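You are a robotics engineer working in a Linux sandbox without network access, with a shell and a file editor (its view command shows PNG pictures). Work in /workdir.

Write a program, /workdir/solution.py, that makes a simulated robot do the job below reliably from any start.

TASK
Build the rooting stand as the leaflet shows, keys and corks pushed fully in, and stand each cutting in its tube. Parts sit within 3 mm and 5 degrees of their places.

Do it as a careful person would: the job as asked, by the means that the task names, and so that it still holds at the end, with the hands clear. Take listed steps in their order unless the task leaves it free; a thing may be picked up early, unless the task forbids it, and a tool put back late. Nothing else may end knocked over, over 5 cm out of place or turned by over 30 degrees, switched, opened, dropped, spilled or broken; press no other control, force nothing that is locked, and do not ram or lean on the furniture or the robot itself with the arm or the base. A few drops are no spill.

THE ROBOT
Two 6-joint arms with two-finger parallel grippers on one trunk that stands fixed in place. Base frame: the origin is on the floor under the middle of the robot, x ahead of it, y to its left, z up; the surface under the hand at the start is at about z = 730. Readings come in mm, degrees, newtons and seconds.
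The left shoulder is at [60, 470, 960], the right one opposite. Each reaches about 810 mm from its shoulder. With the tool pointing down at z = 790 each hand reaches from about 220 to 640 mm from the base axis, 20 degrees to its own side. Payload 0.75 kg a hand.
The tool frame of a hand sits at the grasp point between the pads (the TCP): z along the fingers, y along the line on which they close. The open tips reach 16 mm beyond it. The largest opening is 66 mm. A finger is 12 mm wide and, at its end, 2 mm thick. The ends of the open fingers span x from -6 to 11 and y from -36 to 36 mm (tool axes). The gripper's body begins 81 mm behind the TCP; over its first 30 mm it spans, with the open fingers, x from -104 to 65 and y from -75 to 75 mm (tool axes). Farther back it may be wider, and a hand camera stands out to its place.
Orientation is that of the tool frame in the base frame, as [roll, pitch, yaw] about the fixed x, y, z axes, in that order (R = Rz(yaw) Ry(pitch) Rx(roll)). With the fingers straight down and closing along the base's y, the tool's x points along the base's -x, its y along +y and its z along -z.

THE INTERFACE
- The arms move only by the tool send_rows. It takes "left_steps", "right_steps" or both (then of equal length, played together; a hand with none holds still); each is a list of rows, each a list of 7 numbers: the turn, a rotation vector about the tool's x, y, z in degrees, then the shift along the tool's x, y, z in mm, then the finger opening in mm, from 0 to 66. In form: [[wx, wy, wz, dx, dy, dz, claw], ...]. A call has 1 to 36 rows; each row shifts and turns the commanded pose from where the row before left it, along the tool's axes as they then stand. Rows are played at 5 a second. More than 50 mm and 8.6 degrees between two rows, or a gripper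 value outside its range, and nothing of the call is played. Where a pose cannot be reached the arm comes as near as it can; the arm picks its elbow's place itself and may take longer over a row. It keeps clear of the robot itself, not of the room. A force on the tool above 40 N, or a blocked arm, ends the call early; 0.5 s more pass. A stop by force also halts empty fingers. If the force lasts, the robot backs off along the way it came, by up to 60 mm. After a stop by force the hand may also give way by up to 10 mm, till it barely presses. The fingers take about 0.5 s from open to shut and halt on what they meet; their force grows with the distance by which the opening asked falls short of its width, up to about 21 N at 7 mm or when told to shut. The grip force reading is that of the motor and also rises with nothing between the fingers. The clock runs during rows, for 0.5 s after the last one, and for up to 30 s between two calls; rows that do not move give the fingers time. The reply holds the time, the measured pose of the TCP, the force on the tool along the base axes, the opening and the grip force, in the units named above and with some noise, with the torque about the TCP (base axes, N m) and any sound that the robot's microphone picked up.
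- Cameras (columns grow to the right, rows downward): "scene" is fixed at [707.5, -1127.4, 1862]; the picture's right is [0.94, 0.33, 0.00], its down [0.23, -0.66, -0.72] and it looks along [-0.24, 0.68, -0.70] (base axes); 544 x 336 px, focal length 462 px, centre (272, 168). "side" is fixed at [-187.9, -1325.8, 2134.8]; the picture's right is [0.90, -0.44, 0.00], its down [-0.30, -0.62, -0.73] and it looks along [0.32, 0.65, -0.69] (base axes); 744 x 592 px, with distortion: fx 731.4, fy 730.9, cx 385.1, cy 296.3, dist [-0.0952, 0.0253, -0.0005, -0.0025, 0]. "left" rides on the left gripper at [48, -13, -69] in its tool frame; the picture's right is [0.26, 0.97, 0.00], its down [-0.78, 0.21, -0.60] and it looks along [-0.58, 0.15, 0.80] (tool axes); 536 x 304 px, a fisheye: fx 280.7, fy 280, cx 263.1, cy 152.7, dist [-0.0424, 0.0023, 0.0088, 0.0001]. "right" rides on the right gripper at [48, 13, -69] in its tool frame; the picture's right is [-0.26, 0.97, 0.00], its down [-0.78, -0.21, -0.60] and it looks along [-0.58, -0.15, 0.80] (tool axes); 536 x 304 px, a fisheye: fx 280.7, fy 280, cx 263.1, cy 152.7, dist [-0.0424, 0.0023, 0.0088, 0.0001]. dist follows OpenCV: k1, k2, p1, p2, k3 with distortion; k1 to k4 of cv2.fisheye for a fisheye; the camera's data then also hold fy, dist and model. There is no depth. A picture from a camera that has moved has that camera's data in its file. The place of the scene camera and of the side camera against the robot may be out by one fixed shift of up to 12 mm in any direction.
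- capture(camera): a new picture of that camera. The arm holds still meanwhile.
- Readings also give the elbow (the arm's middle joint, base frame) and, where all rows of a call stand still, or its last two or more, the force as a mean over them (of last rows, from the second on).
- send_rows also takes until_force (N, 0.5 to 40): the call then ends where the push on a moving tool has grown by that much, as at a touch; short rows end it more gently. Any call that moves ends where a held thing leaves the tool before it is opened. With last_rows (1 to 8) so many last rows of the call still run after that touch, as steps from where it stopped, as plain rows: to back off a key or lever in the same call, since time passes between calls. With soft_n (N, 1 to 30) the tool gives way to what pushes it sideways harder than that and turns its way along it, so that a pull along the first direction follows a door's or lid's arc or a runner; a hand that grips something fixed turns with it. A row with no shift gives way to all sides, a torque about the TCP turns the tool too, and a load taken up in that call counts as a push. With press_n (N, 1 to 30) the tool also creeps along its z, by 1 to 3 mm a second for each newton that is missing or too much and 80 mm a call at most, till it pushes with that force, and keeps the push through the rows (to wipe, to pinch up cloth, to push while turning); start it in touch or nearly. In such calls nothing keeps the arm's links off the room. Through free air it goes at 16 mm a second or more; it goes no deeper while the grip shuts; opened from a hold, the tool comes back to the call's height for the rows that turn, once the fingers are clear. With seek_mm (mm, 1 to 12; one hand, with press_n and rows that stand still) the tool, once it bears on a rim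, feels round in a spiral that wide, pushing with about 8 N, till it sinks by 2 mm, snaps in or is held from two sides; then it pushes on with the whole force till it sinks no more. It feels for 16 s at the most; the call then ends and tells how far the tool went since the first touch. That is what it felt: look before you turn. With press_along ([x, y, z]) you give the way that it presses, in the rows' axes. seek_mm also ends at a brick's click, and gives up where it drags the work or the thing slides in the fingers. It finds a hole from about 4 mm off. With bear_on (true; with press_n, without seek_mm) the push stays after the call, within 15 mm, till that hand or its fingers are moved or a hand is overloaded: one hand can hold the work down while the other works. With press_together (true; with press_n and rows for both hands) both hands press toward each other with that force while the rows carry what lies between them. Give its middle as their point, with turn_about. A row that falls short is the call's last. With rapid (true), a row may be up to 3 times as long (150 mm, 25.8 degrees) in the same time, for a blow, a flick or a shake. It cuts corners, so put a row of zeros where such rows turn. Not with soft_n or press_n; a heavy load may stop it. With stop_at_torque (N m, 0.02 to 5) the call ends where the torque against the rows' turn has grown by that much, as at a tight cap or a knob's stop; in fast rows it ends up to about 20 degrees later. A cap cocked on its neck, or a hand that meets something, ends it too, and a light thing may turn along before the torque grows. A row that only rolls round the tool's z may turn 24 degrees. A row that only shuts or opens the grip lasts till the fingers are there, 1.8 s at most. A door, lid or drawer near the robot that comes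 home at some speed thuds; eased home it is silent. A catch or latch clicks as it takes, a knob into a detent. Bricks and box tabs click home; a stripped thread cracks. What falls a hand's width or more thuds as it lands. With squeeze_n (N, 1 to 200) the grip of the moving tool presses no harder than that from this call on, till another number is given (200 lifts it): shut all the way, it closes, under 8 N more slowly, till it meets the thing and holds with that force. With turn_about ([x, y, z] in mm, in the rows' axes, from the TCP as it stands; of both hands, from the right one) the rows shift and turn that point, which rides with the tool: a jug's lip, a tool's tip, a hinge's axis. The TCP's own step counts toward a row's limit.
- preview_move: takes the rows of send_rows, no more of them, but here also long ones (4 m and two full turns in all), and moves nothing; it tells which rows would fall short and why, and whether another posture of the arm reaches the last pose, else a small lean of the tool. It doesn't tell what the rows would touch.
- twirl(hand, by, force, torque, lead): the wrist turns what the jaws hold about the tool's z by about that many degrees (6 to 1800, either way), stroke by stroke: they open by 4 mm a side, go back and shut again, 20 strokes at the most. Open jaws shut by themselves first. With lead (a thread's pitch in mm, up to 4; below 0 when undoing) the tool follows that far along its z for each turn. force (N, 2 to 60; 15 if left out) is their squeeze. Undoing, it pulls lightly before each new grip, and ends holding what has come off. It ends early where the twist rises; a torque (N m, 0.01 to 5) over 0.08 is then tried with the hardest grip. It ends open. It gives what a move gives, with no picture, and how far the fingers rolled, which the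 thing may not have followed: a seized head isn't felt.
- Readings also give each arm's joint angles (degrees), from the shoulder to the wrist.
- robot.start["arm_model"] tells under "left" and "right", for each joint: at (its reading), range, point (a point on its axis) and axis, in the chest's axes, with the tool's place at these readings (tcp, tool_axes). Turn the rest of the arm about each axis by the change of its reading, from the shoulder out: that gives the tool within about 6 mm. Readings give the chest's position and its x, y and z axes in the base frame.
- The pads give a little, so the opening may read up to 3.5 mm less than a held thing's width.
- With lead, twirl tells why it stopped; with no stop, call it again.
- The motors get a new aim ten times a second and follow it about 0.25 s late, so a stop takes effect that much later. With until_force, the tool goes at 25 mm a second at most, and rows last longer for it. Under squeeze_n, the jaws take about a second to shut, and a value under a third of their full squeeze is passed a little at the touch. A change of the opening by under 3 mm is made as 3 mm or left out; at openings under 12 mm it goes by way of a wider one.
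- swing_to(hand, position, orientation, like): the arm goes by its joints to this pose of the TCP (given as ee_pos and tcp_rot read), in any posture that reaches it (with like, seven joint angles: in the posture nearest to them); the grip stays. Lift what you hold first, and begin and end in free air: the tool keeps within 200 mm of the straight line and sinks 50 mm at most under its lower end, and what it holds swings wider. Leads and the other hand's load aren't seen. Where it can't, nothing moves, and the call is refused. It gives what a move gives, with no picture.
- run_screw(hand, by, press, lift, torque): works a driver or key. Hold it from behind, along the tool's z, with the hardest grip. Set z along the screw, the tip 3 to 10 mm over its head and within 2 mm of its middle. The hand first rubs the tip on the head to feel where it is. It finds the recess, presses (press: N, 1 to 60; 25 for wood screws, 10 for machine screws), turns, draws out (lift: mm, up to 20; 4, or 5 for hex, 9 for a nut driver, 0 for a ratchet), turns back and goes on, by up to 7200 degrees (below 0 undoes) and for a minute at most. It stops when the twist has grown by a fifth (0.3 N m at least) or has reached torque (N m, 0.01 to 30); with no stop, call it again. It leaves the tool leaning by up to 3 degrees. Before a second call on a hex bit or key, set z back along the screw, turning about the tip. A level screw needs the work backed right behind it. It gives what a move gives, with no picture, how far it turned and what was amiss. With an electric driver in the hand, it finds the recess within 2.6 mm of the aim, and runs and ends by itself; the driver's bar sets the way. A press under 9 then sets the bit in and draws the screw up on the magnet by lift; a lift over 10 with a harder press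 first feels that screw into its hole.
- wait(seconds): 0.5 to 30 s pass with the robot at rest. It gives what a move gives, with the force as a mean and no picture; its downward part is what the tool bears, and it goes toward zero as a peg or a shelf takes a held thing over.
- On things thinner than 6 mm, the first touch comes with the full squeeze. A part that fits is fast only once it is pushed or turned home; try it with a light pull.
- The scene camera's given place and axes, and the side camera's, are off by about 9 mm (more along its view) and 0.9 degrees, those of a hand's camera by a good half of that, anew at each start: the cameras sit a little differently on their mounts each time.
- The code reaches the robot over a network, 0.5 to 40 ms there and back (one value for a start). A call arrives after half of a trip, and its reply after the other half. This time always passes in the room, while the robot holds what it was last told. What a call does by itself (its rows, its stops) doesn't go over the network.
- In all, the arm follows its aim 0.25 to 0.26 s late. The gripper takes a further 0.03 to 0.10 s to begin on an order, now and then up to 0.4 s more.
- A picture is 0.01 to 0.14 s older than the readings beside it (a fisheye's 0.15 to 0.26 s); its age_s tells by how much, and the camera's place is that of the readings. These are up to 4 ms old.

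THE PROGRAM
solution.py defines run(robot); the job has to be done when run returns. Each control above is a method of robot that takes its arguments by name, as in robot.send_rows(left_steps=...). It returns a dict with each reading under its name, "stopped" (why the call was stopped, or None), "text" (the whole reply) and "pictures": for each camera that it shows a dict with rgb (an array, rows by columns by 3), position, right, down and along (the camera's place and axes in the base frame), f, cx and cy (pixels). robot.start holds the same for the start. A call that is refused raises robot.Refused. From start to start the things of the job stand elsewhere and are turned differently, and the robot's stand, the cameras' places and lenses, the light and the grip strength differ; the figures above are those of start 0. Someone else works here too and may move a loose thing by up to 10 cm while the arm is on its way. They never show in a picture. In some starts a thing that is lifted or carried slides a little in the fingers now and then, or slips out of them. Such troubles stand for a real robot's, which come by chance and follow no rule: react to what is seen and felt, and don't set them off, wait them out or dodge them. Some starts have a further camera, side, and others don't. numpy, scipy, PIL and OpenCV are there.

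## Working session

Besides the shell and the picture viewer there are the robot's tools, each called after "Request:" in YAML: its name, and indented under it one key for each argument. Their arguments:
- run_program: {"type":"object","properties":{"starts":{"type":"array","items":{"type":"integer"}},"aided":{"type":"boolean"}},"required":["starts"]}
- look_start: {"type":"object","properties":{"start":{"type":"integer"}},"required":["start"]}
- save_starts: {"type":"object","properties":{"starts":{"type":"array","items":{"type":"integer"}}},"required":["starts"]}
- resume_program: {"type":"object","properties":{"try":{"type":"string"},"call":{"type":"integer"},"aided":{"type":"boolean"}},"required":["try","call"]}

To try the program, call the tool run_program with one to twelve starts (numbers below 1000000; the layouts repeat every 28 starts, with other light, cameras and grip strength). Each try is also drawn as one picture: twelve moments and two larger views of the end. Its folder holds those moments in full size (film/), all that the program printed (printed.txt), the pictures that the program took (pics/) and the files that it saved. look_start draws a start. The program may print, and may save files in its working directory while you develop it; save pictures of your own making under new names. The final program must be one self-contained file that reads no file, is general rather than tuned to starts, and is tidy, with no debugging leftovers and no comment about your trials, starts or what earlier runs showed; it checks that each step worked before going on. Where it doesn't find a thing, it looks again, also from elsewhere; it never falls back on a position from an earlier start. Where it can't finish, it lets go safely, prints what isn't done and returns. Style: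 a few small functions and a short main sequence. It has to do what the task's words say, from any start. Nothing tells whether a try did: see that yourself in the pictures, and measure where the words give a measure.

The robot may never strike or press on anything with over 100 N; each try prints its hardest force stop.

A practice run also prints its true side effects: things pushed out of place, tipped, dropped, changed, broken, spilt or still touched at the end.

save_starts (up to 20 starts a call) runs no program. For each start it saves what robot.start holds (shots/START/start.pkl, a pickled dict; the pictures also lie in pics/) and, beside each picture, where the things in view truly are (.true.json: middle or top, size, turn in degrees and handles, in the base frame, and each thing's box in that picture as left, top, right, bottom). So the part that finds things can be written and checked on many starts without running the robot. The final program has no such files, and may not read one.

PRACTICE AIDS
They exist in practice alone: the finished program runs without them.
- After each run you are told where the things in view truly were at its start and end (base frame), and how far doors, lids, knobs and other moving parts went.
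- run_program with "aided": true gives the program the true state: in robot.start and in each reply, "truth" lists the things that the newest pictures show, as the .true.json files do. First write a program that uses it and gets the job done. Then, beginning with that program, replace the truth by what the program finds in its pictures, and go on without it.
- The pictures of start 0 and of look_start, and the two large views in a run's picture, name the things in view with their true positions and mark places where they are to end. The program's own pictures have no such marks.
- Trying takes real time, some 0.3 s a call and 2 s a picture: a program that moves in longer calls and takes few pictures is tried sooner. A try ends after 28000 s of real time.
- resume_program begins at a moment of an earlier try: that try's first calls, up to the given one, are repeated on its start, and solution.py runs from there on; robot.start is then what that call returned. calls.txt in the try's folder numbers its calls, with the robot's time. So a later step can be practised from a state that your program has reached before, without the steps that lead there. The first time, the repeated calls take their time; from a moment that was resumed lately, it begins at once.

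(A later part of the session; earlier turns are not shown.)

View /workdir/w/a.png

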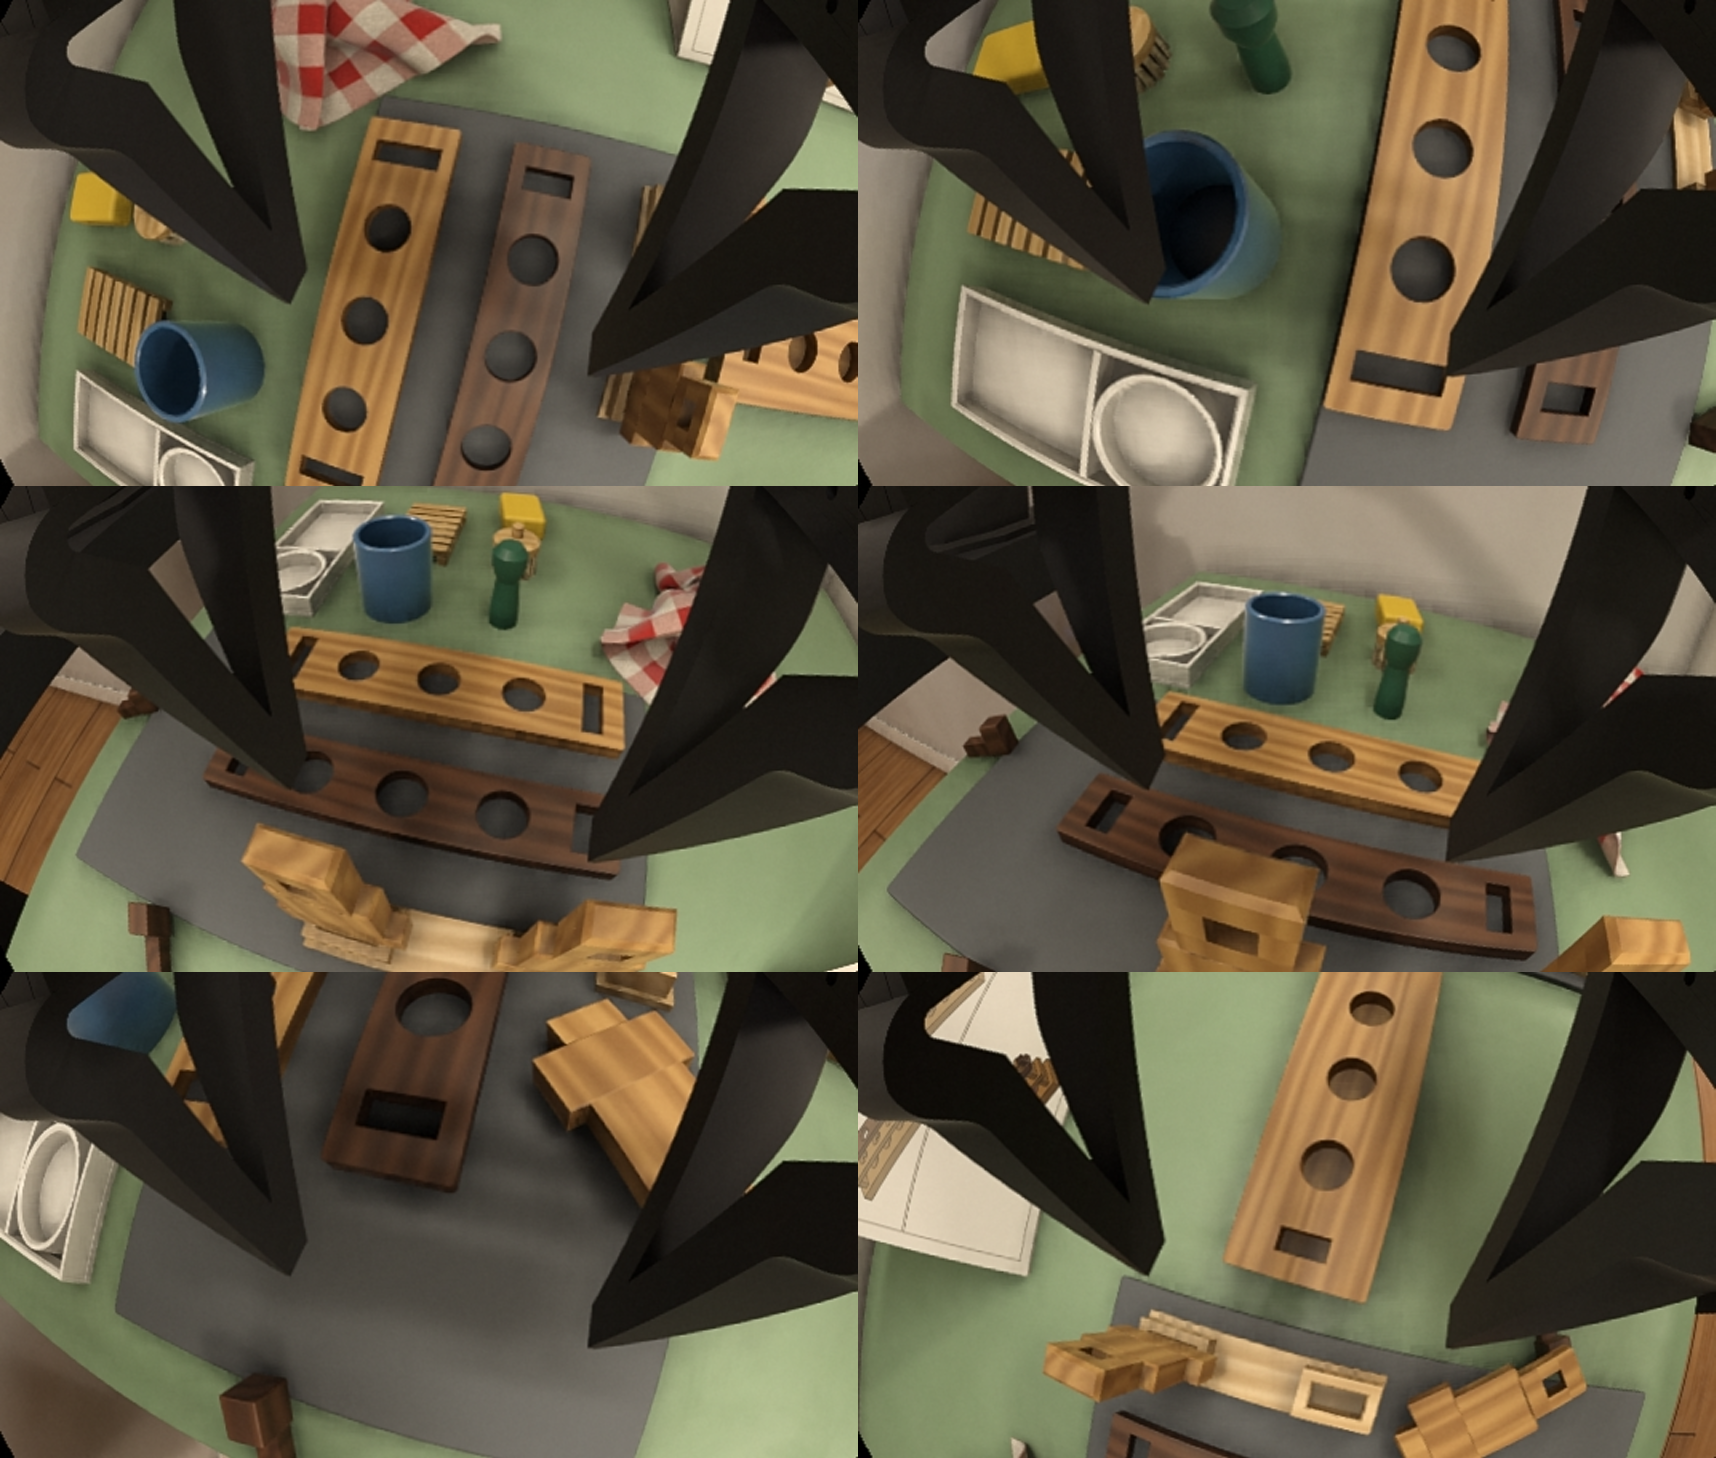

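View /workdir/w/b.png

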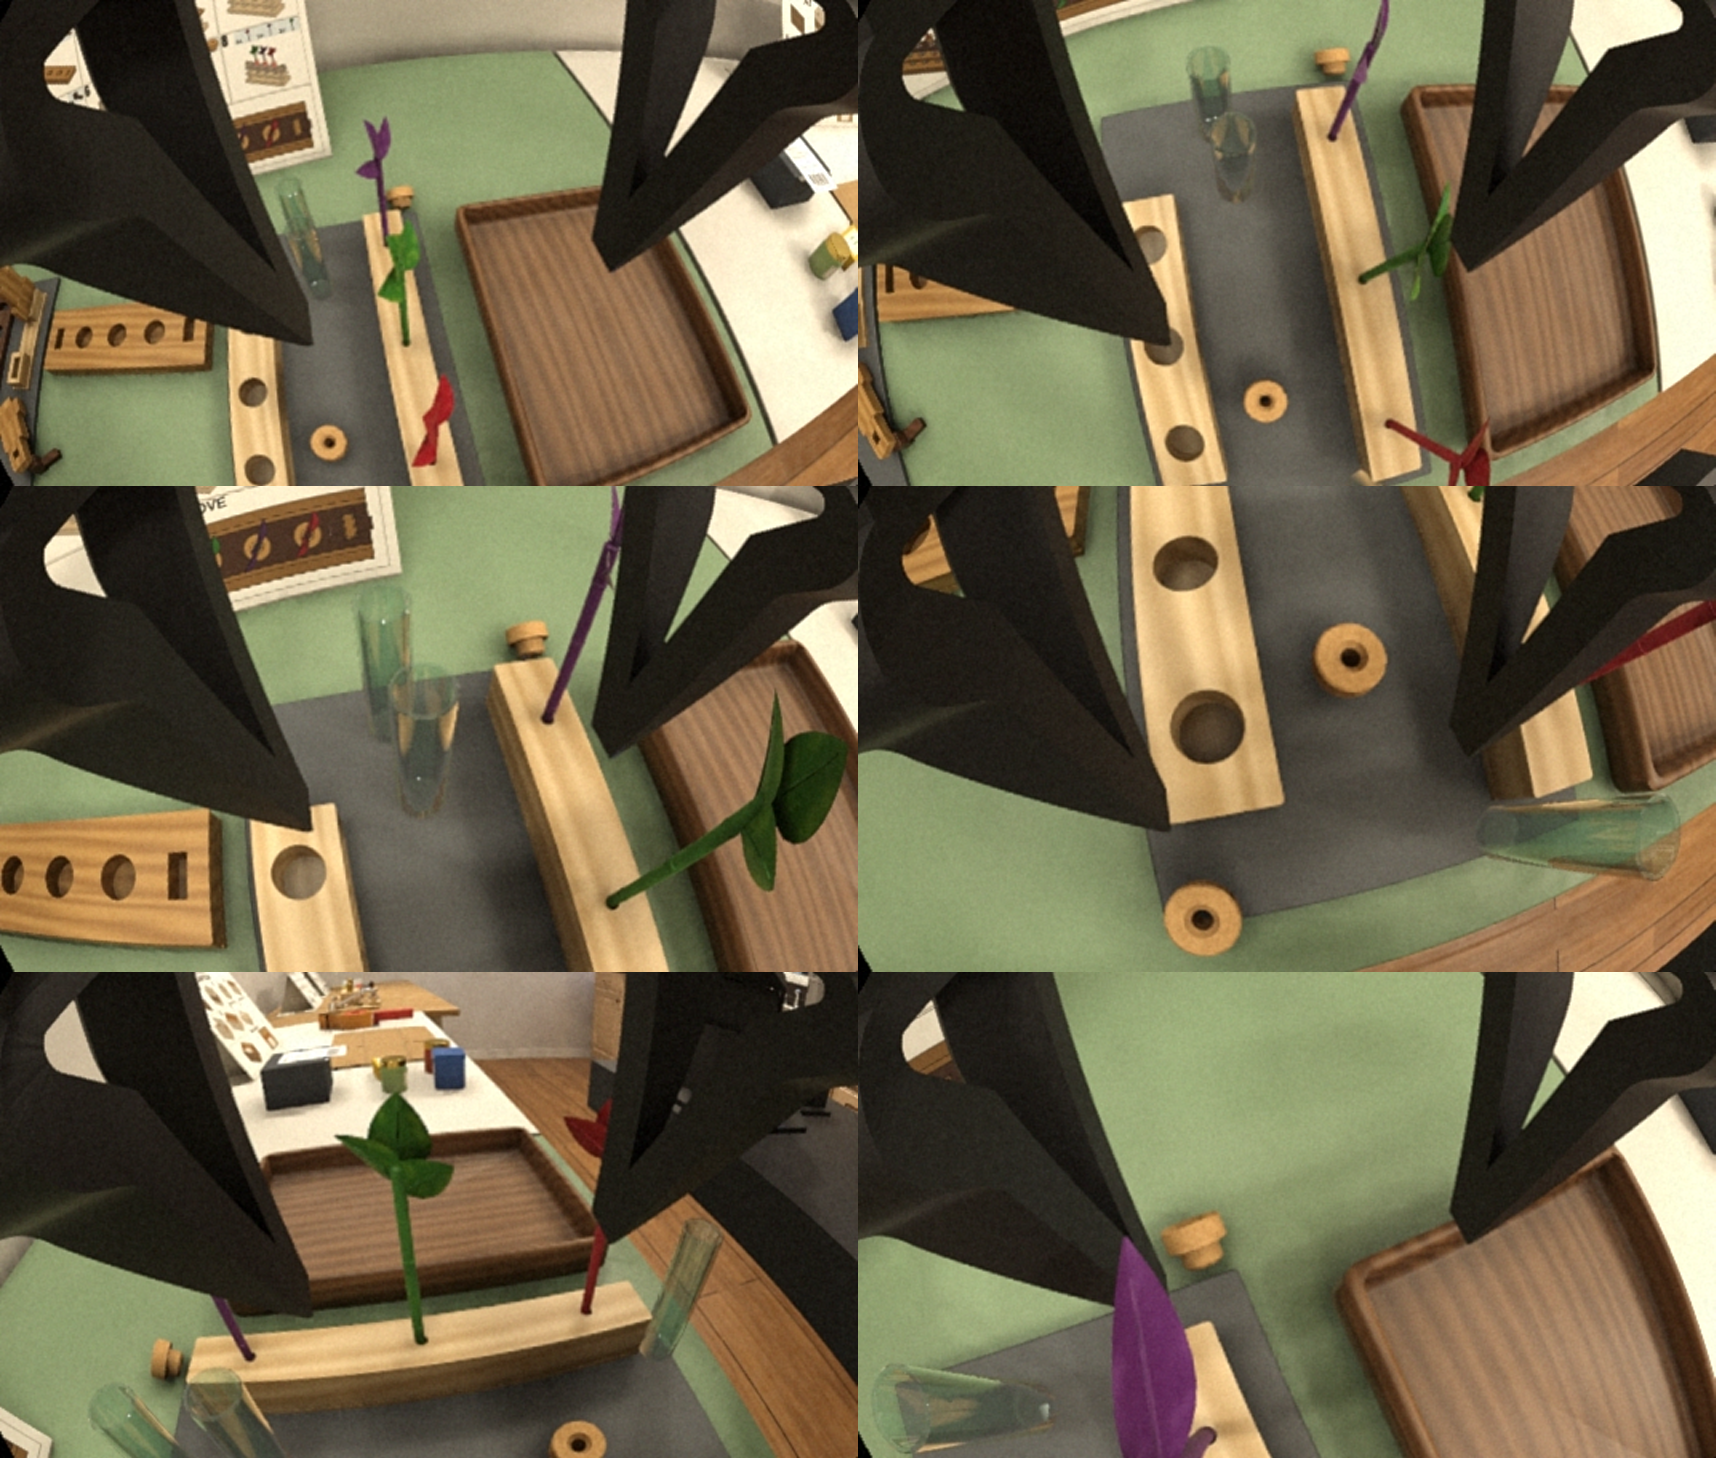

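```bash
cd /workdir; which gcc g++ cc clang; python3 -c "import torch" ; pip list 2>/dev/null; lscpu | egrep "Model name|Flags" | cut -c1-900; cat > w/kin.py <<'E'
import numpy as np
from scipy.spatial.transform import Rotation as Rot
def rot(v): return Rot.from_rotvec(v).as_matrix()
def rx(a): c,s=np.cos(a),np.sin(a); return np.array([[1,0,0],[0,c,-s],[0,s,c]])
def ry(a): c,s=np.cos(a),np.sin(a); return np.array([[c,0,s],[0,1,0],[-s,0,c]])
def rz(a): c,s=np.cos(a),np.sin(a); return np.array([[c,-s,0],[s,c,0],[0,0,1]])
def T(R=np.eye(3),p=(0,0,0)):
    M=np.eye(4); M[:3,:3]=R; M[:3,3]=p; return M
def inv(M): return T(M[:3,:3].T,-M[:3,:3].T@M[:3,3])
def pose(r,h): return T(Rot.from_euler('xyz',r[h+'_tcp_rot'],degrees=True).as_matrix(),r[h+'_ee_pos'])
SH={'left':np.array([60,470,960.]),'right':np.array([60,-470,960.])}
L1,OFF,L2,L3=300,59.55,300,199.7
def frames(q,h):
    # q in right-handed convention (rad): waist z, shoulder y, elbow y, roll z, pitch y, roll z
    F=[]; M=T(rz(q[0]),SH[h]); F.append(M)
    M=M@T(ry(q[1])); F.append(M)
    M=M@T(ry(q[2]),(OFF,0,L1)); F.append(M)
    M=M@T(rz(q[3]),(0,0,L2)); F.append(M)
    M=M@T(ry(q[4])); F.append(M)
    M=M@T(rz(q[5]),(0,0,L3)); F.append(M)
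    return F
def fk(q,h): return frames(q,h)[-1]
def jac(q,h):
    F=frames(q,h); p=F[-1][:3,3]; J=np.zeros((6,6))
    for i,a in enumerate((2,1,1,2,1,2)):
        w=F[i][:3,a]; J[:3,i]=np.cross(w,p-F[i][:3,3]); J[3:,i]=w
    return J
def qread(r,h):
    a=np.radians(r[h+'_joint angles'])[[0,1,3,4,5,6]]
    return a*([-1,1,1,-1,1,-1] if h=='left' else 1)
def ik(M,h):
    w=M[:3,3]-L3*M[:3,2]-SH[h]; U=np.hypot(L1,OFF); d=np.linalg.norm(w)
    c=(d*d-U*U-L2*L2)/(2*U*L2)
    if abs(c)>1: return None
    e=np.arccos(c); q0=np.arctan2(w[1],w[0]); b=np.arctan2(OFF,L1)
    q1=np.arctan2(np.hypot(w[0],w[1]),w[2])-np.arctan2(L2*np.sin(e),U+L2*np.cos(e))-b
    q2=e+b
    W=(rz(q0)@ry(q1+q2)).T@M[:3,:3]
    return np.array([q0,q1,q2,np.arctan2(W[1,2],W[0,2]),np.arccos(np.clip(W[2,2],-1,1)),np.arctan2(W[2,1],-W[2,0])])
DOWN=np.diag([-1.,1,-1])
def ori(yaw=0,pitch=0,roll=0): return rz(np.radians(yaw))@ry(-np.radians(pitch))@DOWN@rz(np.radians(roll))
def rows_to(A,B,op,step=40,ang=8):
    rv=Rot.from_matrix(A[:3,:3].T@B[:3,:3]).as_rotvec(); d=B[:3,3]-A[:3,3]
    n=int(max(1,np.ceil(np.linalg.norm(d)/step),np.ceil(np.degrees(np.linalg.norm(rv))/ang)))
    rows=[];R=A[:3,:3]
    for i in range(n):
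        rows.append([float(x) for x in list(np.degrees(rv)/n)+list(R.T@d/n)+[op]]); R=R@rot(rv/n)
    return rows
def diff(A,B): return np.r_[A[:3,3]-B[:3,3],np.degrees(Rot.from_matrix(A[:3,:3]@B[:3,:3].T).as_rotvec())]
E
python3 - <<'E'
import sys,pickle; sys.path.insert(0,'w')
from kin import *
np.set_printoptions(precision=2,suppress=True,linewidth=150)
L=pickle.load(open('runs/004_start0/log.pkl','rb'))
for r in L[::3]:
    if 'left_ee_pos' not in r: continue
    for h in('left','right'):
        q=qread(r,h); print(h,np.degrees(q),diff(fk(q,h),pose(r,h)),np.degrees(ik(pose(r,h),h)-q))
print([r['text'] for r in L if 'short' in r['text'] or 'reach' in r['text']][:1], L[7].keys())
E
```

```text
left [-60.2  14.3  67.5  -0.1  99.1 -60. ] [ 0.31  0.11  0.21  0.03  0.04 -0.01] [-0.05 -0.05  0.12  0.02 -0.11 -0.06]
right [-46.2   2.   84.3  -0.2  95.2 -46.1] [ 0.53 -0.1   0.27 -0.06 -0.02  0.1 ] [-0.07 -0.05  0.12  0.03 -0.01  0.03]
left [-42.   34.7  52.4  23.9  67.4 -46.7] [-0.17 -0.2  -0.14  0.06  0.05 -0.05] [ 0.02 -0.05  0.07  0.02 -0.08 -0.07]
right [-46.2   2.   84.4  -0.2  95.2 -46.1] [ 0.31  0.13 -0.14  0.01  0.05  0.1 ] [-0.07 -0.05  0.04  0.03 -0.03  0.03]
left [-34.3  22.4  90.9  28.4  41.7 -51.9] [-0.11 -0.25  0.4   0.03 -0.01 -0.06] [ 0.03  0.03  0.03  0.01 -0.05 -0.07]
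right [-46.2   2.   84.4  -0.2  95.2 -46.1] [ 0.31  0.03 -0.04  0.01  0.05  0.1 ] [-0.05 -0.07  0.08  0.03 -0.05  0.04]
left [-38.3  16.3  81.   -0.4  83.1 -38.1] [-0.49 -0.36  0.22  0.03  0.06 -0.15] [ 0.07 -0.01  0.06  0.01 -0.12 -0.08]
right [-46.3   2.   84.4  -0.2  95.2 -46.1] [-0.05 -0.41 -0.04  0.01  0.05 -0.  ] [ 0.03 -0.08  0.09  0.03 -0.06  0.03]
left [-9.1 30.8 94.9 -5.6 85.3 -7.1] [-0.44 -0.21 -0.07 -0.09  0.11 -0.02] [ 0.   -0.02 -0.04  0.08 -0.05 -0.07]
right [-46.2   2.   84.4  -0.2  95.2 -46.1] [ 0.41  0.03 -0.04  0.01  0.05  0.1 ] [-0.07 -0.08  0.09  0.03 -0.06  0.03]
left [-30.9  33.6 100.5 -15.9  71.9 -22.1] [-0.51  0.08 -0.23 -0.02  0.12 -0.06] [ 0.01 -0.03 -0.05  0.05 -0.03 -0.09]
right [-46.3   2.   84.5  -0.2  95.1 -46.1] [-0.03 -0.43 -0.57  0.01  0.05 -0.  ] [ 0.03 -0.08 -0.01  0.03  0.04  0.03]
left [-13.2 -23.7 130.3  -3.   72.5 -13.4] [-0.16  0.1  -0.2  -0.    0.01 -0.02] [-0.02  0.02 -0.05  0.    0.02 -0.04]
right [-46.3   1.9  84.5  -0.2  95.1 -46.1] [-0.17 -0.28  0.07 -0.06 -0.02 -0.  ] [ 0.03  0.02 -0.01  0.03  0.04  0.03]
left [-13.1 -23.9 130.5  -3.2  72.5 -13.4] [-0.01  0.06  0.11 -0.08 -0.04  0.04] [-0.08  0.05 -0.02  0.08  0.03 -0.06]
right [37.7  1.6 99.5 -0.7 79.1 37.3] [-0.23  0.13  0.18 -0.07  0.04  0.03] [-0.05 -0.02  0.06  0.03 -0.12 -0.02]
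left [-13.1 -23.9 130.5  -3.2  72.5 -13.4] [ 0.19 -0.04  0.21 -0.08 -0.04  0.04] [-0.07  0.02  0.03  0.08  0.02 -0.05]
right [ 29.   48.4  32.5  16.2 125.4  35.7] [ 0.08 -0.03 -0.05  0.06  0.04  0.01] [ 0.03 -0.03  0.04 -0.06 -0.02  0.03]
left [-13.1 -23.9 130.6  -3.2  72.5 -13.4] [-0.09  0.07 -0.2   0.04  0.06 -0.06] [ 0.01 -0.04 -0.01 -0.02 -0.02 -0.04]
right [33.8 32.5 58.3 -0.7 91.8 33.8] [-0.12  0.12 -0.25 -0.03  0.07  0.06] [-0.01 -0.06  0.05 -0.01 -0.07  0.05]
left [-13.1 -23.9 130.6  -3.2  72.5 -13.4] [ 0.11 -0.03 -0.    0.04  0.06 -0.06] [ 0.02 -0.07  0.06 -0.03 -0.05 -0.03]
right [ 41.8  27.3  71.9  19.2 105.6  43.5] [ 0.16 -0.17 -0.21  0.02  0.13 -0.  ] [ 0.06 -0.07  0.03 -0.07 -0.07  0.06]
left [-13.1 -24.  130.7  -3.2  72.5 -13.4] [-0.2  -0.01 -0.02  0.04  0.06 -0.06] [ 0.03 -0.01  0.   -0.03 -0.06 -0.01]
right [ 44.   38.7  48.1 -15.7 108.2 131.2] [ 0.22  0.15  0.31  0.12 -0.01  0.04] [ 0.03  0.01  0.07 -0.07  0.03  0.06]
left [-13.1 -24.  130.7  -3.2  72.5 -13.4] [-0.1  -0.01 -0.02  0.04  0.06 -0.06] [ 0.03 -0.03  0.02 -0.03 -0.06 -0.02]
right [ 15.9  67.1  14.3   3.2 114.9  28.7] [-0.07  0.48  0.25  0.06 -0.02  0.1 ] [-0.04  0.03 -0.01 -0.04  0.01  0.06]
["time_s: 4.0\nleft_ee_pos: [557.7, 58.8, 1020.7]\nleft_tcp_rot: [-179.6, 34.6, -179.8]\nleft_contact_force: [-4.8, 4.5, -0.1]\nleft_torque: [-0.14, -0.11, -0.08]\nleft_gripper_width: 65.9\nleft_gripper_force: 0.1\nleft_joint angles: [46.8, 55.4, 0.0, 14.3, -24.3, 85.3, 43.4]\nleft_elbow: [251.8, 264.8, 1081.2]\nleft hand out of reach, approached as far as the arm can: row 2 (row 2: the arm is stretched; short by 21.0 mm and 0.0 degrees)\nright_ee_pos: [311.0, -733.2, 1077.1]\nright_tcp_rot: [179.0, -1.2, 179.8]\nright_contact_force: [1.2, -0.6, 1.4]\nright_torque: [0.06, 0.13, -0.02]\nright_gripper_width: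 65.9\nright_gripper_force: 0.0\nright_joint angles: [-46.2, 2.0, 0.0, 84.4, -0.2, 95.2, -46.1]\nright_elbow: [108.0, -521.1, 1258.1]\nleft joints allow a turn about the tool's z of: [220.0, -130.0]\nchest position: [0.0, -0.0, 960.2]\nchest axes: [[1.0, 0.0, 0.0], [0.0, 1.0, 0.0], [0.0, 0.0, 1.0]]"] dict_keys(['stopped', 'text', 'time_s', 'left_ee_pos', 'left_tcp_rot', 'left_contact_force', 'left_torque', 'left_gripper_width', 'left_gripper_force', 'left_joint angles', 'left_elbow', 'left hand out of reach, approached as far as the arm can', 'right_ee_pos', 'right_tcp_rot', 'right_contact_force', 'right_torque', 'right_gripper_width', 'right_gripper_force', 'right_joint angles', 'right_elbow', "left joints allow a turn about the tool's z of", 'chest position', 'chest axes', 'truth', 'pictures'])which: no gcc in (/usr/local/sbin:/usr/local/bin:/usr/sbin:/usr/bin:/sbin:/bin)
which: no g++ in (/usr/local/sbin:/usr/local/bin:/usr/sbin:/usr/bin:/sbin:/bin)
which: no cc in (/usr/local/sbin:/usr/local/bin:/usr/sbin:/usr/bin:/sbin:/bin)
which: no clang in (/usr/local/sbin:/usr/local/bin:/usr/sbin:/usr/bin:/sbin:/bin)
Traceback (most recent call last):
  File "<string>", line 1, in <module>
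    import torch
ModuleNotFoundError: No module named 'torch'
bash: lscpu: command not found
```

```bash
cd /workdir; cat > solution.py <<'E'
import sys,pickle,time; sys.path.insert(0,'/workdir/w')
from kin import *
np.set_printoptions(precision=2,suppress=True,linewidth=150)
LOG=[]
def run(robot):
    t0=time.time()
    r=robot.start; LOG.append(dict(r,kind='start'))
    cmd={h:pose(r,h) for h in('left','right')}
    def go(h,M,op=66,hold=0):
        rows=rows_to(cmd[h],M,op)+[[0,0,0,0,0,0,op]]*hold
        while rows:
            r=robot.send_rows(**{h+'_steps':rows[:36]}); rows=rows[36:]
        cmd[h]=M; LOG.append(dict(r,kind='go',hand=h,cmd=M))
        if 'reach' in r['text'] or r['stopped']: print('!!',r['text'])
        return r
    def cap(h):
        r=robot.capture(camera=h); LOG.append(dict(r,kind='cap',hand=h)); return r
    def ok(M,h):
        q=ik(M,h)
        if q is None: return False
        q=np.degrees(q); return 25<q[2]<140 and -60<q[1]<66 and 20<q[4]<120 and abs(q[3])<100 and abs(q[5])<160
    print(robot.preview_move(left_steps=[[0,0,0,0,0,0,66]]))
    print(robot.preview_move(left_steps=[[0,0,0,-500,0,0,66]]))
    rng=np.random.default_rng(0)
    for h,c,zmin in(('left',[450,200,740],900),('right',[450,-80,740],980)):
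        n=0
        go(h,T(DOWN,[350,np.sign(c[1])*250,1020]))
        while n<28:
            R=ori(rng.uniform(-100,100),rng.uniform(-35,15))@rx(np.radians(rng.uniform(-20,20)))
            a=R@np.array([-.45,0,.89]); tgt=np.array(c)+[*rng.uniform(-80,80,2),0]
            p=tgt-a*rng.uniform(230,380)-R@[48,0,-69]
            M=T(R,p)
            if p[2]<zmin or p[2]>1080 or p[0]>560 or p[0]<220 or p[1]*np.sign(c[1])<0: continue
            rows=rows_to(cmd[h],M,66); A=cmd[h]; good=True
            for w in rows:
                A=A@T(rot(np.radians(w[:3])),w[3:6]); good&=ok(A,h)
            if not good: continue
            go(h,M,hold=2); cap(h); n+=1
            if n%7==0:
                d=rng.normal(size=3); d/=np.linalg.norm(d)
                for s in [1,1,1,2,2,2,-1,-1,-2,-2,-2,-2,-2,-2,-2,2,2,2,2,2]:
                    go(h,T(R,cmd[h][:3,3]+d*s))
                cap(h)
                r=robot.wait(seconds=2); LOG.append(dict(r,kind='go',hand=h,cmd=cmd[h]))
        go(h,T(DOWN,[300,np.sign(c[1])*400,1020]))
    print('time',time.time()-t0)
    pickle.dump(LOG,open('log.pkl','wb'))
E
```

```text
(no output)
```

Request:
run_program:
  starts: [0,5]
  aided: true

```text
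start 0: the program ran to its end; ended at 299 s after 294 calls; force stops 0; side effects: none; picture: runs/005_start0/film.png
truly, at the start (base frame, mm): stand base middle [501.0, 36.0, 740.0], turned -92.0 degrees; stand upright middle [468.0, 202.0, 794.0], turned -90.0 degrees; tenon key middle [368.0, 151.0, 745.0], turned -69.0 degrees; stand upright middle [556.0, 202.0, 794.0], turned -90.0 degrees; tenon key middle [258.0, 293.0, 745.0], turned -166.0 degrees; wide rail middle [470.0, 354.0, 743.0], turned 0.0 degrees; narrow rail middle [470.0, 274.0, 743.0], turned 0.0 degrees; rooting tube middle [285.0, -250.0, 788.0], turned 83.0 degrees; green cutting middle [442.0, -270.0, 830.0], turned -30.0 degrees; rooting tube middle [573.0, -190.0, 788.0], turned -12.0 degrees; purple cutting middle [543.0, -268.0, 832.0], turned -30.0 degrees; rooting tube middle [525.0, -198.0, 788.0], turned 112.0 degrees; red cutting middle [342.0, -270.0, 829.0], turned -30.0 degrees; cork collar middle [282.0, -116.0, 748.0], turned 126.0 degrees; cork collar middle [371.0, -191.0, 748.0], turned 47.0 degrees; cork collar middle [621.0, -293.0, 742.0], turned -28.0 degrees
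truly, at the end (base frame, mm): stand base middle [501.0, 36.0, 740.0], turned -92.0 degrees; stand upright middle [468.0, 202.0, 794.0], turned -90.0 degrees; tenon key middle [368.0, 151.0, 745.0], turned -69.0 degrees; stand upright middle [556.0, 202.0, 794.0], turned -90.0 degrees; tenon key middle [258.0, 293.0, 745.0], turned -166.0 degrees; wide rail middle [470.0, 354.0, 743.0], turned 0.0 degrees; narrow rail middle [470.0, 274.0, 743.0], turned 0.0 degrees; rooting tube middle [285.0, -250.0, 788.0], turned 83.0 degrees; green cutting middle [442.0, -270.0, 830.0], turned -30.0 degrees; rooting tube middle [573.0, -190.0, 788.0], turned -12.0 degrees; purple cutting middle [543.0, -268.0, 832.0], turned -30.0 degrees; rooting tube middle [525.0, -198.0, 788.0], turned 112.0 degrees; red cutting middle [342.0, -270.0, 829.0], turned -30.0 degrees; cork collar middle [282.0, -116.0, 748.0], turned 126.0 degrees; cork collar middle [371.0, -191.0, 748.0], turned 47.0 degrees; cork collar middle [621.0, -293.0, 742.0], turned -28.0 degrees
ft hand would fall short': 'row 1 (row 1: joint 5 at its end (1 is at the shoulder); short by 355.0 mm and 0.0 degrees; no clear posture reaches the last pose from here)', 'truth': [{'name': 'stand base', 'centre': [501.0, 36.0, 740.0], 'size': [230.0, 76.0, 20.0], 'yaw': -92.0, 'tilt': 0, 'foot_top_z': [730.0, 750.0]}, {'name': 'stand upright', 'centre': [468.0, 202.0, 794.0], 'size': [12.0, 52.0, 101.0], 'yaw': -90.0, 'tilt': 0, 'foot_top_z': [743.0, 844.0]}, {'name': 'tenon key', 'centre': [368.0, 151.0, 745.0], 'size': [45.0, 14.0, 22.0], 'yaw': -69.0, 'tilt': 11, 'foot_top_z': [729.0, 760.0]}, {'name': 'stand upright', 'centre': [556.0, 202.0, 794.0], 'size': [12.0, 52.0, 101.0], 'yaw': -90.0, 'tilt': 0, 'foot_top_z': [743.0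, 844.0]}, {'name': 'tenon key', 'centre': [258.0, 293.0, 745.0], 'size': [45.0, 14.0, 22.0], 'yaw': -166.0, 'tilt': 13, 'foot_top_z': [729.0, 761.0]}, {'name': 'wide rail', 'centre': [470.0, 354.0, 743.0], 'size': [230.0, 54.0, 10.0], 'yaw': 0.0, 'tilt': 0, 'foot_top_z': [738.0, 748.0]}, {'name': 'narrow rail', 'centre': [470.0, 274.0, 743.0], 'size': [230.0, 44.0, 10.0], 'yaw': 0.0, 'tilt': 0, 'foot_top_z': [738.0, 748.0]}, {'name': 'rooting tube', 'centre': [285.0, -250.0, 788.0], 'size': [26.0, 26.0, 100.0], 'yaw': 83.0, 'tilt': 0, 'foot_top_z': [738.0, 838.0]}, {'name': 'green cutting', 'centre': [442.0, -270.0, 830.0], 'size': [53.0, 12.0, 174.0], 'yaw': -30.0, 'tilt': 2, 'foot_top_z': [742.0, 917.0]}, {'name': 'rooting tube', 'centre': [573.0, -190.0, 788.0], 'size': [26.0, 26.0, 100.0], 'yaw': -12.0, 'tilt': 0, 'foot_top_z': [738.0, 838.0]}, {'name': 'purple cutting', 'centre': [543.0, -268.0, 832.0], 'size': [58.0, 9.0, 177.0], 'yaw': -30.0, 'tilt': 2, 'foot_top_z': [742.0, 921.0]}, {'name': 'rooting tube', 'centre': [525.0, -198.0, 788.0], 'size': [26.0, 26.0, 100.0], 'yaw': 112.0, 'tilt': 0, 'foot_top_z': [738.0, 838.0]}, {'name': 'red cutting', 'centre': [342.0, -270.0, 829.0], 'size': [50.0, 11.0, 172.0], 'yaw': -30.0, 'tilt': 2, 'foot_top_z': [742.0, 916.0]}, {'name': 'cork collar', 'centre': [282.0, -116.0, 748.0], 'size': [29.0, 29.0, 21.0], 'yaw': 126.0, 'tilt': 0, 'foot_top_z': [738.0, 759.0]}, {'name': 'cork collar', 'centre': [371.0, -191.0, 748.0], 'size': [29.0, 29.0, 21.0], 'yaw': 47.0, 'tilt': 0, 'foot_top_z': [738.0, 759.0]}, {'name': 'cork collar', 'centre': [621.0, -293.0, 742.0], 'size': [29.0, 29.0, 21.0], 'yaw': -28.0, 'tilt': 62, 'foot_top_z': [722.0, 763.0]}], 'pictures': {}}
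time 289.10133957862854

start 5: the program ran to its end; ended at 299 s after 294 calls; force stops 0; side effects: none; picture: runs/005_start5/film.png
truly, at the start (base frame, mm): stand base middle [498.0, -8.0, 740.0], turned 13.0 degrees; stand upright middle [513.0, 141.0, 794.0], turned -90.0 degrees; tenon key middle [399.0, 126.0, 749.0], turned -57.0 degrees; stand upright middle [601.0, 142.0, 794.0], turned -90.0 degrees; tenon key middle [317.0, 208.0, 749.0], turned -159.0 degrees; wide rail middle [515.0, 293.0, 743.0], turned 0.0 degrees; narrow rail middle [515.0, 213.0, 743.0], turned 0.0 degrees; rooting tube middle [575.0, -245.0, 788.0], turned -47.0 degrees; green cutting middle [487.0, -319.0, 830.0], turned -30.0 degrees; rooting tube middle [330.0, -282.0, 788.0], turned -57.0 degrees; purple cutting middle [588.0, -315.0, 832.0], turned -30.0 degrees; rooting tube middle [611.0, -175.0, 788.0], turned 153.0 degrees; red cutting middle [387.0, -317.0, 829.0], turned -30.0 degrees; cork collar middle [364.0, -131.0, 740.0], turned -32.0 degrees; cork collar middle [335.0, -334.0, 748.0], turned 9.0 degrees; cork collar middle [443.0, -260.0, 748.0], turned 15.0 degrees
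truly, at the end (base frame, mm): stand base middle [498.0, -8.0, 740.0], turned 13.0 degrees; stand upright middle [513.0, 141.0, 794.0], turned -90.0 degrees; tenon key middle [399.0, 126.0, 749.0], turned -57.0 degrees; stand upright middle [601.0, 142.0, 794.0], turned -90.0 degrees; tenon key middle [317.0, 208.0, 749.0], turned -159.0 degrees; wide rail middle [515.0, 293.0, 743.0], turned 0.0 degrees; narrow rail middle [515.0, 213.0, 743.0], turned 0.0 degrees; rooting tube middle [575.0, -245.0, 788.0], turned -47.0 degrees; green cutting middle [487.0, -319.0, 830.0], turned -30.0 degrees; rooting tube middle [330.0, -282.0, 788.0], turned -57.0 degrees; purple cutting middle [588.0, -315.0, 832.0], turned -30.0 degrees; rooting tube middle [611.0, -175.0, 788.0], turned 153.0 degrees; red cutting middle [387.0, -317.0, 829.0], turned -30.0 degrees; cork collar middle [364.0, -131.0, 740.0], turned -32.0 degrees; cork collar middle [335.0, -334.0, 748.0], turned 9.0 degrees; cork collar middle [443.0, -260.0, 748.0], turned 15.0 degrees
last pose from here)', 'left hand would fall short': 'row 1 (row 1: the arm is stretched; short by 396.0 mm and 0.0 degrees; no clear posture reaches the last pose from here)', 'truth': [{'name': 'stand base', 'centre': [498.0, -8.0, 740.0], 'size': [230.0, 76.0, 20.0], 'yaw': 13.0, 'tilt': 0, 'foot_top_z': [730.0, 750.0]}, {'name': 'stand upright', 'centre': [513.0, 141.0, 794.0], 'size': [12.0, 52.0, 101.0], 'yaw': -90.0, 'tilt': 0, 'foot_top_z': [743.0, 844.0]}, {'name': 'tenon key', 'centre': [399.0, 126.0, 749.0], 'size': [45.0, 14.0, 22.0], 'yaw': -57.0, 'tilt': 0, 'foot_top_z': [738.0, 760.0]}, {'name': 'stand upright', 'centre': [601.0, 142.0, 794.0], 'size': [12.0, 52.0, 101.0], 'yaw': -90.0, 'tilt': 0, 'foot_top_z':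 [743.0, 844.0]}, {'name': 'tenon key', 'centre': [317.0, 208.0, 749.0], 'size': [45.0, 14.0, 22.0], 'yaw': -159.0, 'tilt': 0, 'foot_top_z': [738.0, 760.0]}, {'name': 'wide rail', 'centre': [515.0, 293.0, 743.0], 'size': [230.0, 54.0, 10.0], 'yaw': 0.0, 'tilt': 0, 'foot_top_z': [738.0, 748.0]}, {'name': 'narrow rail', 'centre': [515.0, 213.0, 743.0], 'size': [230.0, 44.0, 10.0], 'yaw': 0.0, 'tilt': 0, 'foot_top_z': [738.0, 748.0]}, {'name': 'rooting tube', 'centre': [575.0, -245.0, 788.0], 'size': [26.0, 26.0, 100.0], 'yaw': -47.0, 'tilt': 0, 'foot_top_z': [738.0, 838.0]}, {'name': 'green cutting', 'centre': [487.0, -319.0, 830.0], 'size': [53.0, 12.0, 174.0], 'yaw': -30.0, 'tilt': 1, 'foot_top_z': [742.0, 917.0]}, {'name': 'rooting tube', 'centre': [330.0, -282.0, 788.0], 'size': [26.0, 26.0, 100.0], 'yaw': -57.0, 'tilt': 0, 'foot_top_z': [738.0, 838.0]}, {'name': 'purple cutting', 'centre': [588.0, -315.0, 832.0], 'size': [58.0, 9.0, 177.0], 'yaw': -30.0, 'tilt': 2, 'foot_top_z': [742.0, 921.0]}, {'name': 'rooting tube', 'centre': [611.0, -175.0, 788.0], 'size': [26.0, 26.0, 100.0], 'yaw': 153.0, 'tilt': 0, 'foot_top_z': [738.0, 838.0]}, {'name': 'red cutting', 'centre': [387.0, -317.0, 829.0], 'size': [50.0, 11.0, 172.0], 'yaw': -30.0, 'tilt': 2, 'foot_top_z': [742.0, 916.0]}, {'name': 'cork collar', 'centre': [364.0, -131.0, 740.0], 'size': [29.0, 29.0, 21.0], 'yaw': -32.0, 'tilt': 0, 'foot_top_z': [730.0, 751.0]}, {'name': 'cork collar', 'centre': [335.0, -334.0, 748.0], 'size': [29.0, 29.0, 21.0], 'yaw': 9.0, 'tilt': 0, 'foot_top_z': [738.0, 759.0]}, {'name': 'cork collar', 'centre': [443.0, -260.0, 748.0], 'size': [29.0, 29.0, 21.0], 'yaw': 15.0, 'tilt': 0, 'foot_top_z': [738.0, 759.0]}], 'pictures': {}}
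time 282.09229493141174
```

```bash
cd /workdir; ls runs; cat runs/*5_start0/printed.txt | cut -c1-900
```

```text
002_start1
004_start0
005_start0
005_start5
{'stopped': None, 'text': 'every row is in reach', 'every row is in reach': '', 'truth': [{'name': 'stand base', 'centre': [501.0, 36.0, 740.0], 'size': [230.0, 76.0, 20.0], 'yaw': -92.0, 'tilt': 0, 'foot_top_z': [730.0, 750.0]}, {'name': 'stand upright', 'centre': [468.0, 202.0, 794.0], 'size': [12.0, 52.0, 101.0], 'yaw': -90.0, 'tilt': 0, 'foot_top_z': [743.0, 844.0]}, {'name': 'tenon key', 'centre': [368.0, 151.0, 745.0], 'size': [45.0, 14.0, 22.0], 'yaw': -69.0, 'tilt': 11, 'foot_top_z': [729.0, 760.0]}, {'name': 'stand upright', 'centre': [556.0, 202.0, 794.0], 'size': [12.0, 52.0, 101.0], 'yaw': -90.0, 'tilt': 0, 'foot_top_z': [743.0, 844.0]}, {'name': 'tenon key', 'centre': [258.0, 293.0, 745.0], 'size': [45.0, 14.0, 22.0], 'yaw': -166.0, 'tilt': 13, 'foot_top_z': [729.0, 761.0]}, {'name': 'wide rail', 'centre': [470.0, 354.0, 743.0], 'size': [230.0, 54.0, 10.0], 'yaw': 0.0, 'tilt
{'stopped': None, 'text': 'left hand would fall short: row 1 (row 1: joint 5 at its end (1 is at the shoulder); short by 355.0 mm and 0.0 degrees; no clear posture reaches the last pose from here)', 'left hand would fall short': 'row 1 (row 1: joint 5 at its end (1 is at the shoulder); short by 355.0 mm and 0.0 degrees; no clear posture reaches the last pose from here)', 'truth': [{'name': 'stand base', 'centre': [501.0, 36.0, 740.0], 'size': [230.0, 76.0, 20.0], 'yaw': -92.0, 'tilt': 0, 'foot_top_z': [730.0, 750.0]}, {'name': 'stand upright', 'centre': [468.0, 202.0, 794.0], 'size': [12.0, 52.0, 101.0], 'yaw': -90.0, 'tilt': 0, 'foot_top_z': [743.0, 844.0]}, {'name': 'tenon key', 'centre': [368.0, 151.0, 745.0], 'size': [45.0, 14.0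, 22.0], 'yaw': -69.0, 'tilt': 11, 'foot_top_z': [729.0, 760.0]}, {'name': 'stand upright', 'centre': [556.0, 202.0, 794.0], 'size': [12.0, 52.0, 101.0], 'yaw
time 289.10133957862854
```

```bash
cd /workdir; cat > w/an1.py <<'E'
import sys,pickle; sys.path.insert(0,'w')
import kin
from kin import *
from scipy.optimize import least_squares
import cv2
np.set_printoptions(precision=2,suppress=True,linewidth=170)
L=pickle.load(open('runs/005_start0/log.pkl','rb'))
G=[r for r in L if r['kind']=='go']
def res(x):
    kin.L1,kin.OFF,kin.L2,kin.L3=x[:4]; kin.SH['left'][:]=x[4:7]; kin.SH['right'][:]=x[7:]
    return np.concatenate([diff(fk(qread(r,r['hand']),r['hand']),pose(r,r['hand']))[:3] for r in G])
s=least_squares(res,[300,60,300,200,60,470,960,60,-470,960]); print(s.x,res(s.x).std())
E=[];TT=[];Q=[]
for i,r in enumerate(G):
    h=r['hand']; q=ik(pose(r,h),h); qc=ik(r['cmd'],h)
    J=jac(q,h); J[:3]/=1000
    tau=J.T@np.r_[r[h+'_contact_force'],r[h+'_torque']]
    E.append(np.degrees(qc-q)); TT.append(tau); Q.append(q)
    if i<32: print(h[0],np.degrees(q).round(1),'e',E[-1],'tau',tau,diff(pose(r,h),r['cmd'])[:3])
E=np.array(E);TT=np.array(TT)
for j in range(6):
    p=np.polyfit(E[:,j],TT[:,j],1); print(j,p,np.std(np.polyval(p,E[:,j])-TT[:,j]),np.percentile(E[:,j],[0,10,50,90,100]))
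E
python3 w/an1.py
```

```text
[ 300.     59.44  299.69  199.58   60.34  469.71  959.76   60.38 -469.72  959.77] 0.25402785888675333
l [-37.1   1.6  96.6  -0.3  82.4 -37. ] e [-0.08 -0.24 -0.46  0.28  0.16 -0.22] tau [ 0.3   0.3  -2.59  0.13 -1.81 -0.01] [-1.2  0.3 -3.9]
l [ -9.6   0.5 116.4 -38.8  65.1 -65.8] e [-0.   -0.78  0.25  0.35 -0.7  -0.59] tau [ 0.96  0.3  -2.32 -0.21 -1.52  0.04] [-0.91 -1.37 -2.53]
l [-55.   14.1  91.9  14.4  91.7 -14.6] e [-0.09  0.77 -0.56  0.32  0.29 -0.05] tau [ 0.08  0.15  1.7  -0.31  0.87  0.03] [-1.51  1.31  1.99]
l [-13.5  17.1  88.4 -26.4  76.9 -32.4] e [-0.18  0.11 -0.15  0.42 -0.73 -0.47] tau [-1.02  0.38  2.64  0.3   1.92  0.03] [-2.74  0.5   0.87]
l [-25.4 -26.3 134.2  -3.3  59.3  35.2] e [-0.03 -0.38  0.4   0.54 -0.26  0.09] tau [ 0.05 -0.27 -2.29 -0.12 -1.16 -0.03] [ 0.44 -1.84  0.48]
l [-52.2 -16.8 125.1   9.2  61.9 -43.9] e [ 0.17  0.91 -0.76  0.09  0.15  0.12] tau [ 0.21  0.49  2.53 -0.18  1.14 -0.03] [-3.06  2.03  0.49]
l [ -42.3   12.3   87.9   -2.3   64.2 -132.2] e [ 0.18  0.39 -0.29  0.19 -0.12 -0.17] tau [-0.35  0.67  2.98  0.04  1.73  0.05] [-2.82 -0.29  1.39]
l [-32.8  16.4  86.1  -8.5  73.9 -13.4] e [-0.09  0.12  0.02  0.55 -0.38 -0.3 ] tau [-0.18  0.46  2.22 -0.    1.48 -0.03] [-1.59 -0.36  1.26]
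l [-32.8  16.4  86.1  -8.4  73.7 -13.4] e [ 0.01 -0.05  0.27  0.39 -0.28 -0.18] tau [ 0.01 -0.45 -0.33 -0.14  0.13 -0.04] [-0.49 -1.36  1.21]
l [-32.8  16.4  86.5  -8.4  73.3 -13.4] e [ 0.06 -0.18  0.19  0.39 -0.04 -0.07] tau [-0.07 -0.72 -2.16 -0.32 -1.09 -0.06] [-0.29 -1.87 -0.23]
l [-32.8  16.5  86.7  -8.5  73.4 -13.3] e [ 0.1  -0.36  0.18  0.47 -0.15 -0.13] tau [ 0.09 -0.6  -2.57 -0.2  -1.46 -0.01] [-0.99 -2.17 -1.68]
l [-32.7  16.4  86.9  -8.4  73.3 -13.2] e [ 0.13 -0.64  0.5   0.39 -0.31 -0.05] tau [ 0.14 -0.38 -2.64 -0.21 -1.61 -0.03] [-0.18 -2.67 -2.17]
l [-32.5  16.4  87.8  -8.5  72.9 -13. ] e [ 0.13 -0.88  0.09  0.41 -0.07 -0.1 ] tau [ 0.34  0.54 -2.9  -0.08 -2.22 -0.01] [-1.07 -2.08 -6.17]
l [-32.3  16.3  88.1  -8.5  72.8 -12.8] e [ 0.1  -1.06  0.28  0.41 -0.1  -0.12] tau [ 0.23  0.1  -3.21 -0.15 -2.22 -0.02] [-0.27 -2.38 -6.46]
l [-32.4  16.2  88.2  -8.5  72.6 -12.8] e [ 0.04 -0.85 -0.06  0.39  0.12 -0.21] tau [ 0.06  0.36 -1.7  -0.11 -1.38 -0.04] [-0.67 -1.48 -6.61]
l [-32.4  16.2  88.2  -8.5  72.7 -12.8] e [-0.03 -0.69 -0.29  0.4   0.19 -0.29] tau [ 0.26  0.82 -0.39  0.05 -0.7  -0.03] [-1.07 -0.58 -6.67]
l [-32.4  16.2  88.1  -8.4  72.6 -12.9] e [-0.17 -0.36 -0.73  0.39  0.39 -0.36] tau [0.17 1.98 1.99 0.19 0.37 0.  ] [-1.58  1.13 -6.37]
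l [-32.4  16.2  87.7  -8.5  72.8 -13. ] e [-0.26 -0.09 -0.8   0.44  0.4  -0.46] tau [ 0.03  1.1   1.88  0.09  0.72 -0.05] [-1.49  1.73 -4.68]
l [-32.7  16.2  87.3  -8.4  72.9 -13.3] e [-0.14  0.19 -0.93  0.38  0.46 -0.33] tau [-0.07  0.87  2.39  0.08  1.18 -0.  ] [-2.29  1.34 -3.19]
l [-32.7  16.3  86.6  -8.5  73.3 -13.3] e [-0.26  0.44 -0.69  0.5   0.3  -0.46] tau [-0.42  0.4   2.67 -0.09  1.64  0.  ] [-1.5   1.44  0.  ]
l [-32.9  16.3  86.4  -8.4  73.2 -13.5] e [-0.2   0.67 -1.04  0.47  0.52 -0.42] tau [0.52 1.21 3.24 0.42 1.66 0.  ] [-2.4   1.64 -0.  ]
l [-33.   16.7  85.9  -8.4  73.6 -13.6] e [-0.26  0.63 -0.99  0.5   0.4  -0.47] tau [ 0.03  1.01  3.03  0.14  1.6  -0.04] [-2.31  2.05 -0.01]
l [-33.   16.8  85.4  -8.4  73.7 -13.7] e [-0.37  0.77 -1.09  0.48  0.44 -0.58] tau [-0.18  0.76  3.14  0.08  1.85  0.03] [-2.02  2.95  0.58]
l [-33.   16.8  85.4  -8.4  73.7 -13.7] e [-0.22  0.45 -0.55  0.46  0.25 -0.4 ] tau [-0.33 -0.04  0.63 -0.15  0.42 -0.01] [-1.21  1.05  0.89]
l [-33.   16.8  85.4  -8.4  73.7 -13.7] e [-0.09  0.16 -0.05  0.44  0.06 -0.24] tau [ 0.12 -0.82 -1.36 -0.13 -0.45 -0.02] [-0.4  -0.66  1.2 ]
l [-33.   16.9  85.7  -8.4  73.7 -13.6] e [ 0.04 -0.22  0.2   0.42 -0.12 -0.17] tau [ 0.15 -0.72 -2.13 -0.17 -1.11 -0.02] [-0.5  -1.76 -0.5 ]
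l [-32.9  16.9  86.3  -8.4  73.4 -13.5] e [ 0.1  -0.48  0.14  0.38 -0.02 -0.12] tau [ 0.16 -0.66 -2.63 -0.16 -1.52 -0.  ] [-0.59 -2.06 -2.79]
l [-32.7  16.8  86.9  -8.4  73.3 -13.3] e [ 0.07 -0.72  0.01  0.39 -0.06 -0.15] tau [ 0.29 -0.04 -3.07 -0.11 -2.1  -0.02] [-1.09 -1.47 -5.38]
l [-32.7  16.8  86.9  -8.4  73.3 -13.2] e [ 0.04 -0.68 -0.03  0.39 -0.07 -0.18] tau [ 0.17  0.03 -2.75 -0.13 -1.91 -0.02] [-1.09 -1.17 -5.28]
l [ -69.8    8.5  104.3   24.9   68.5 -149.9] e [ 0.14  0.72 -0.6  -0.17  0.06  0.36] tau [ 0.4   0.53  2.63 -0.51  1.3   0.02] [-1.32  2.18  2.06]
l [-24.9  43.9  50.6 -11.   96.6 -88.9] e [-0.24  0.48 -0.92  0.22  0.17  0.09] tau [-0.31  1.52  3.63  0.3   2.66 -0.06] [-1.56  2.24  0.12]
l [-20.9  -3.7 116.3 -22.6  72.  -22.5] e [ 0.17 -0.65  0.3   0.27 -0.05 -0.09] tau [ 0.51  0.13 -2.48 -0.16 -1.58  0.03] [ 0.66 -2.12 -1.71]
0 [0.48 0.03] 0.6179389536792241 [-0.55 -0.37 -0.13  0.07  0.36]
1 [0.53 0.65] 0.8202016401127513 [-2.26 -1.59 -0.48  0.4   0.91]
2 [-2.62 -1.27] 2.224381515087332 [-2.15 -1.54 -0.47  0.27  0.75]
3 [-0.05  0.05] 0.18139557304770393 [-0.25  0.13  0.62  1.08  1.44]
4 [ 1.48 -0.23] 1.9414144783412122 [-0.73 -0.26  0.1   0.72  1.16]
5 [-0.02 -0.01] 0.03231749816386539 [-0.96 -0.47 -0.17  0.1   0.36]
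```

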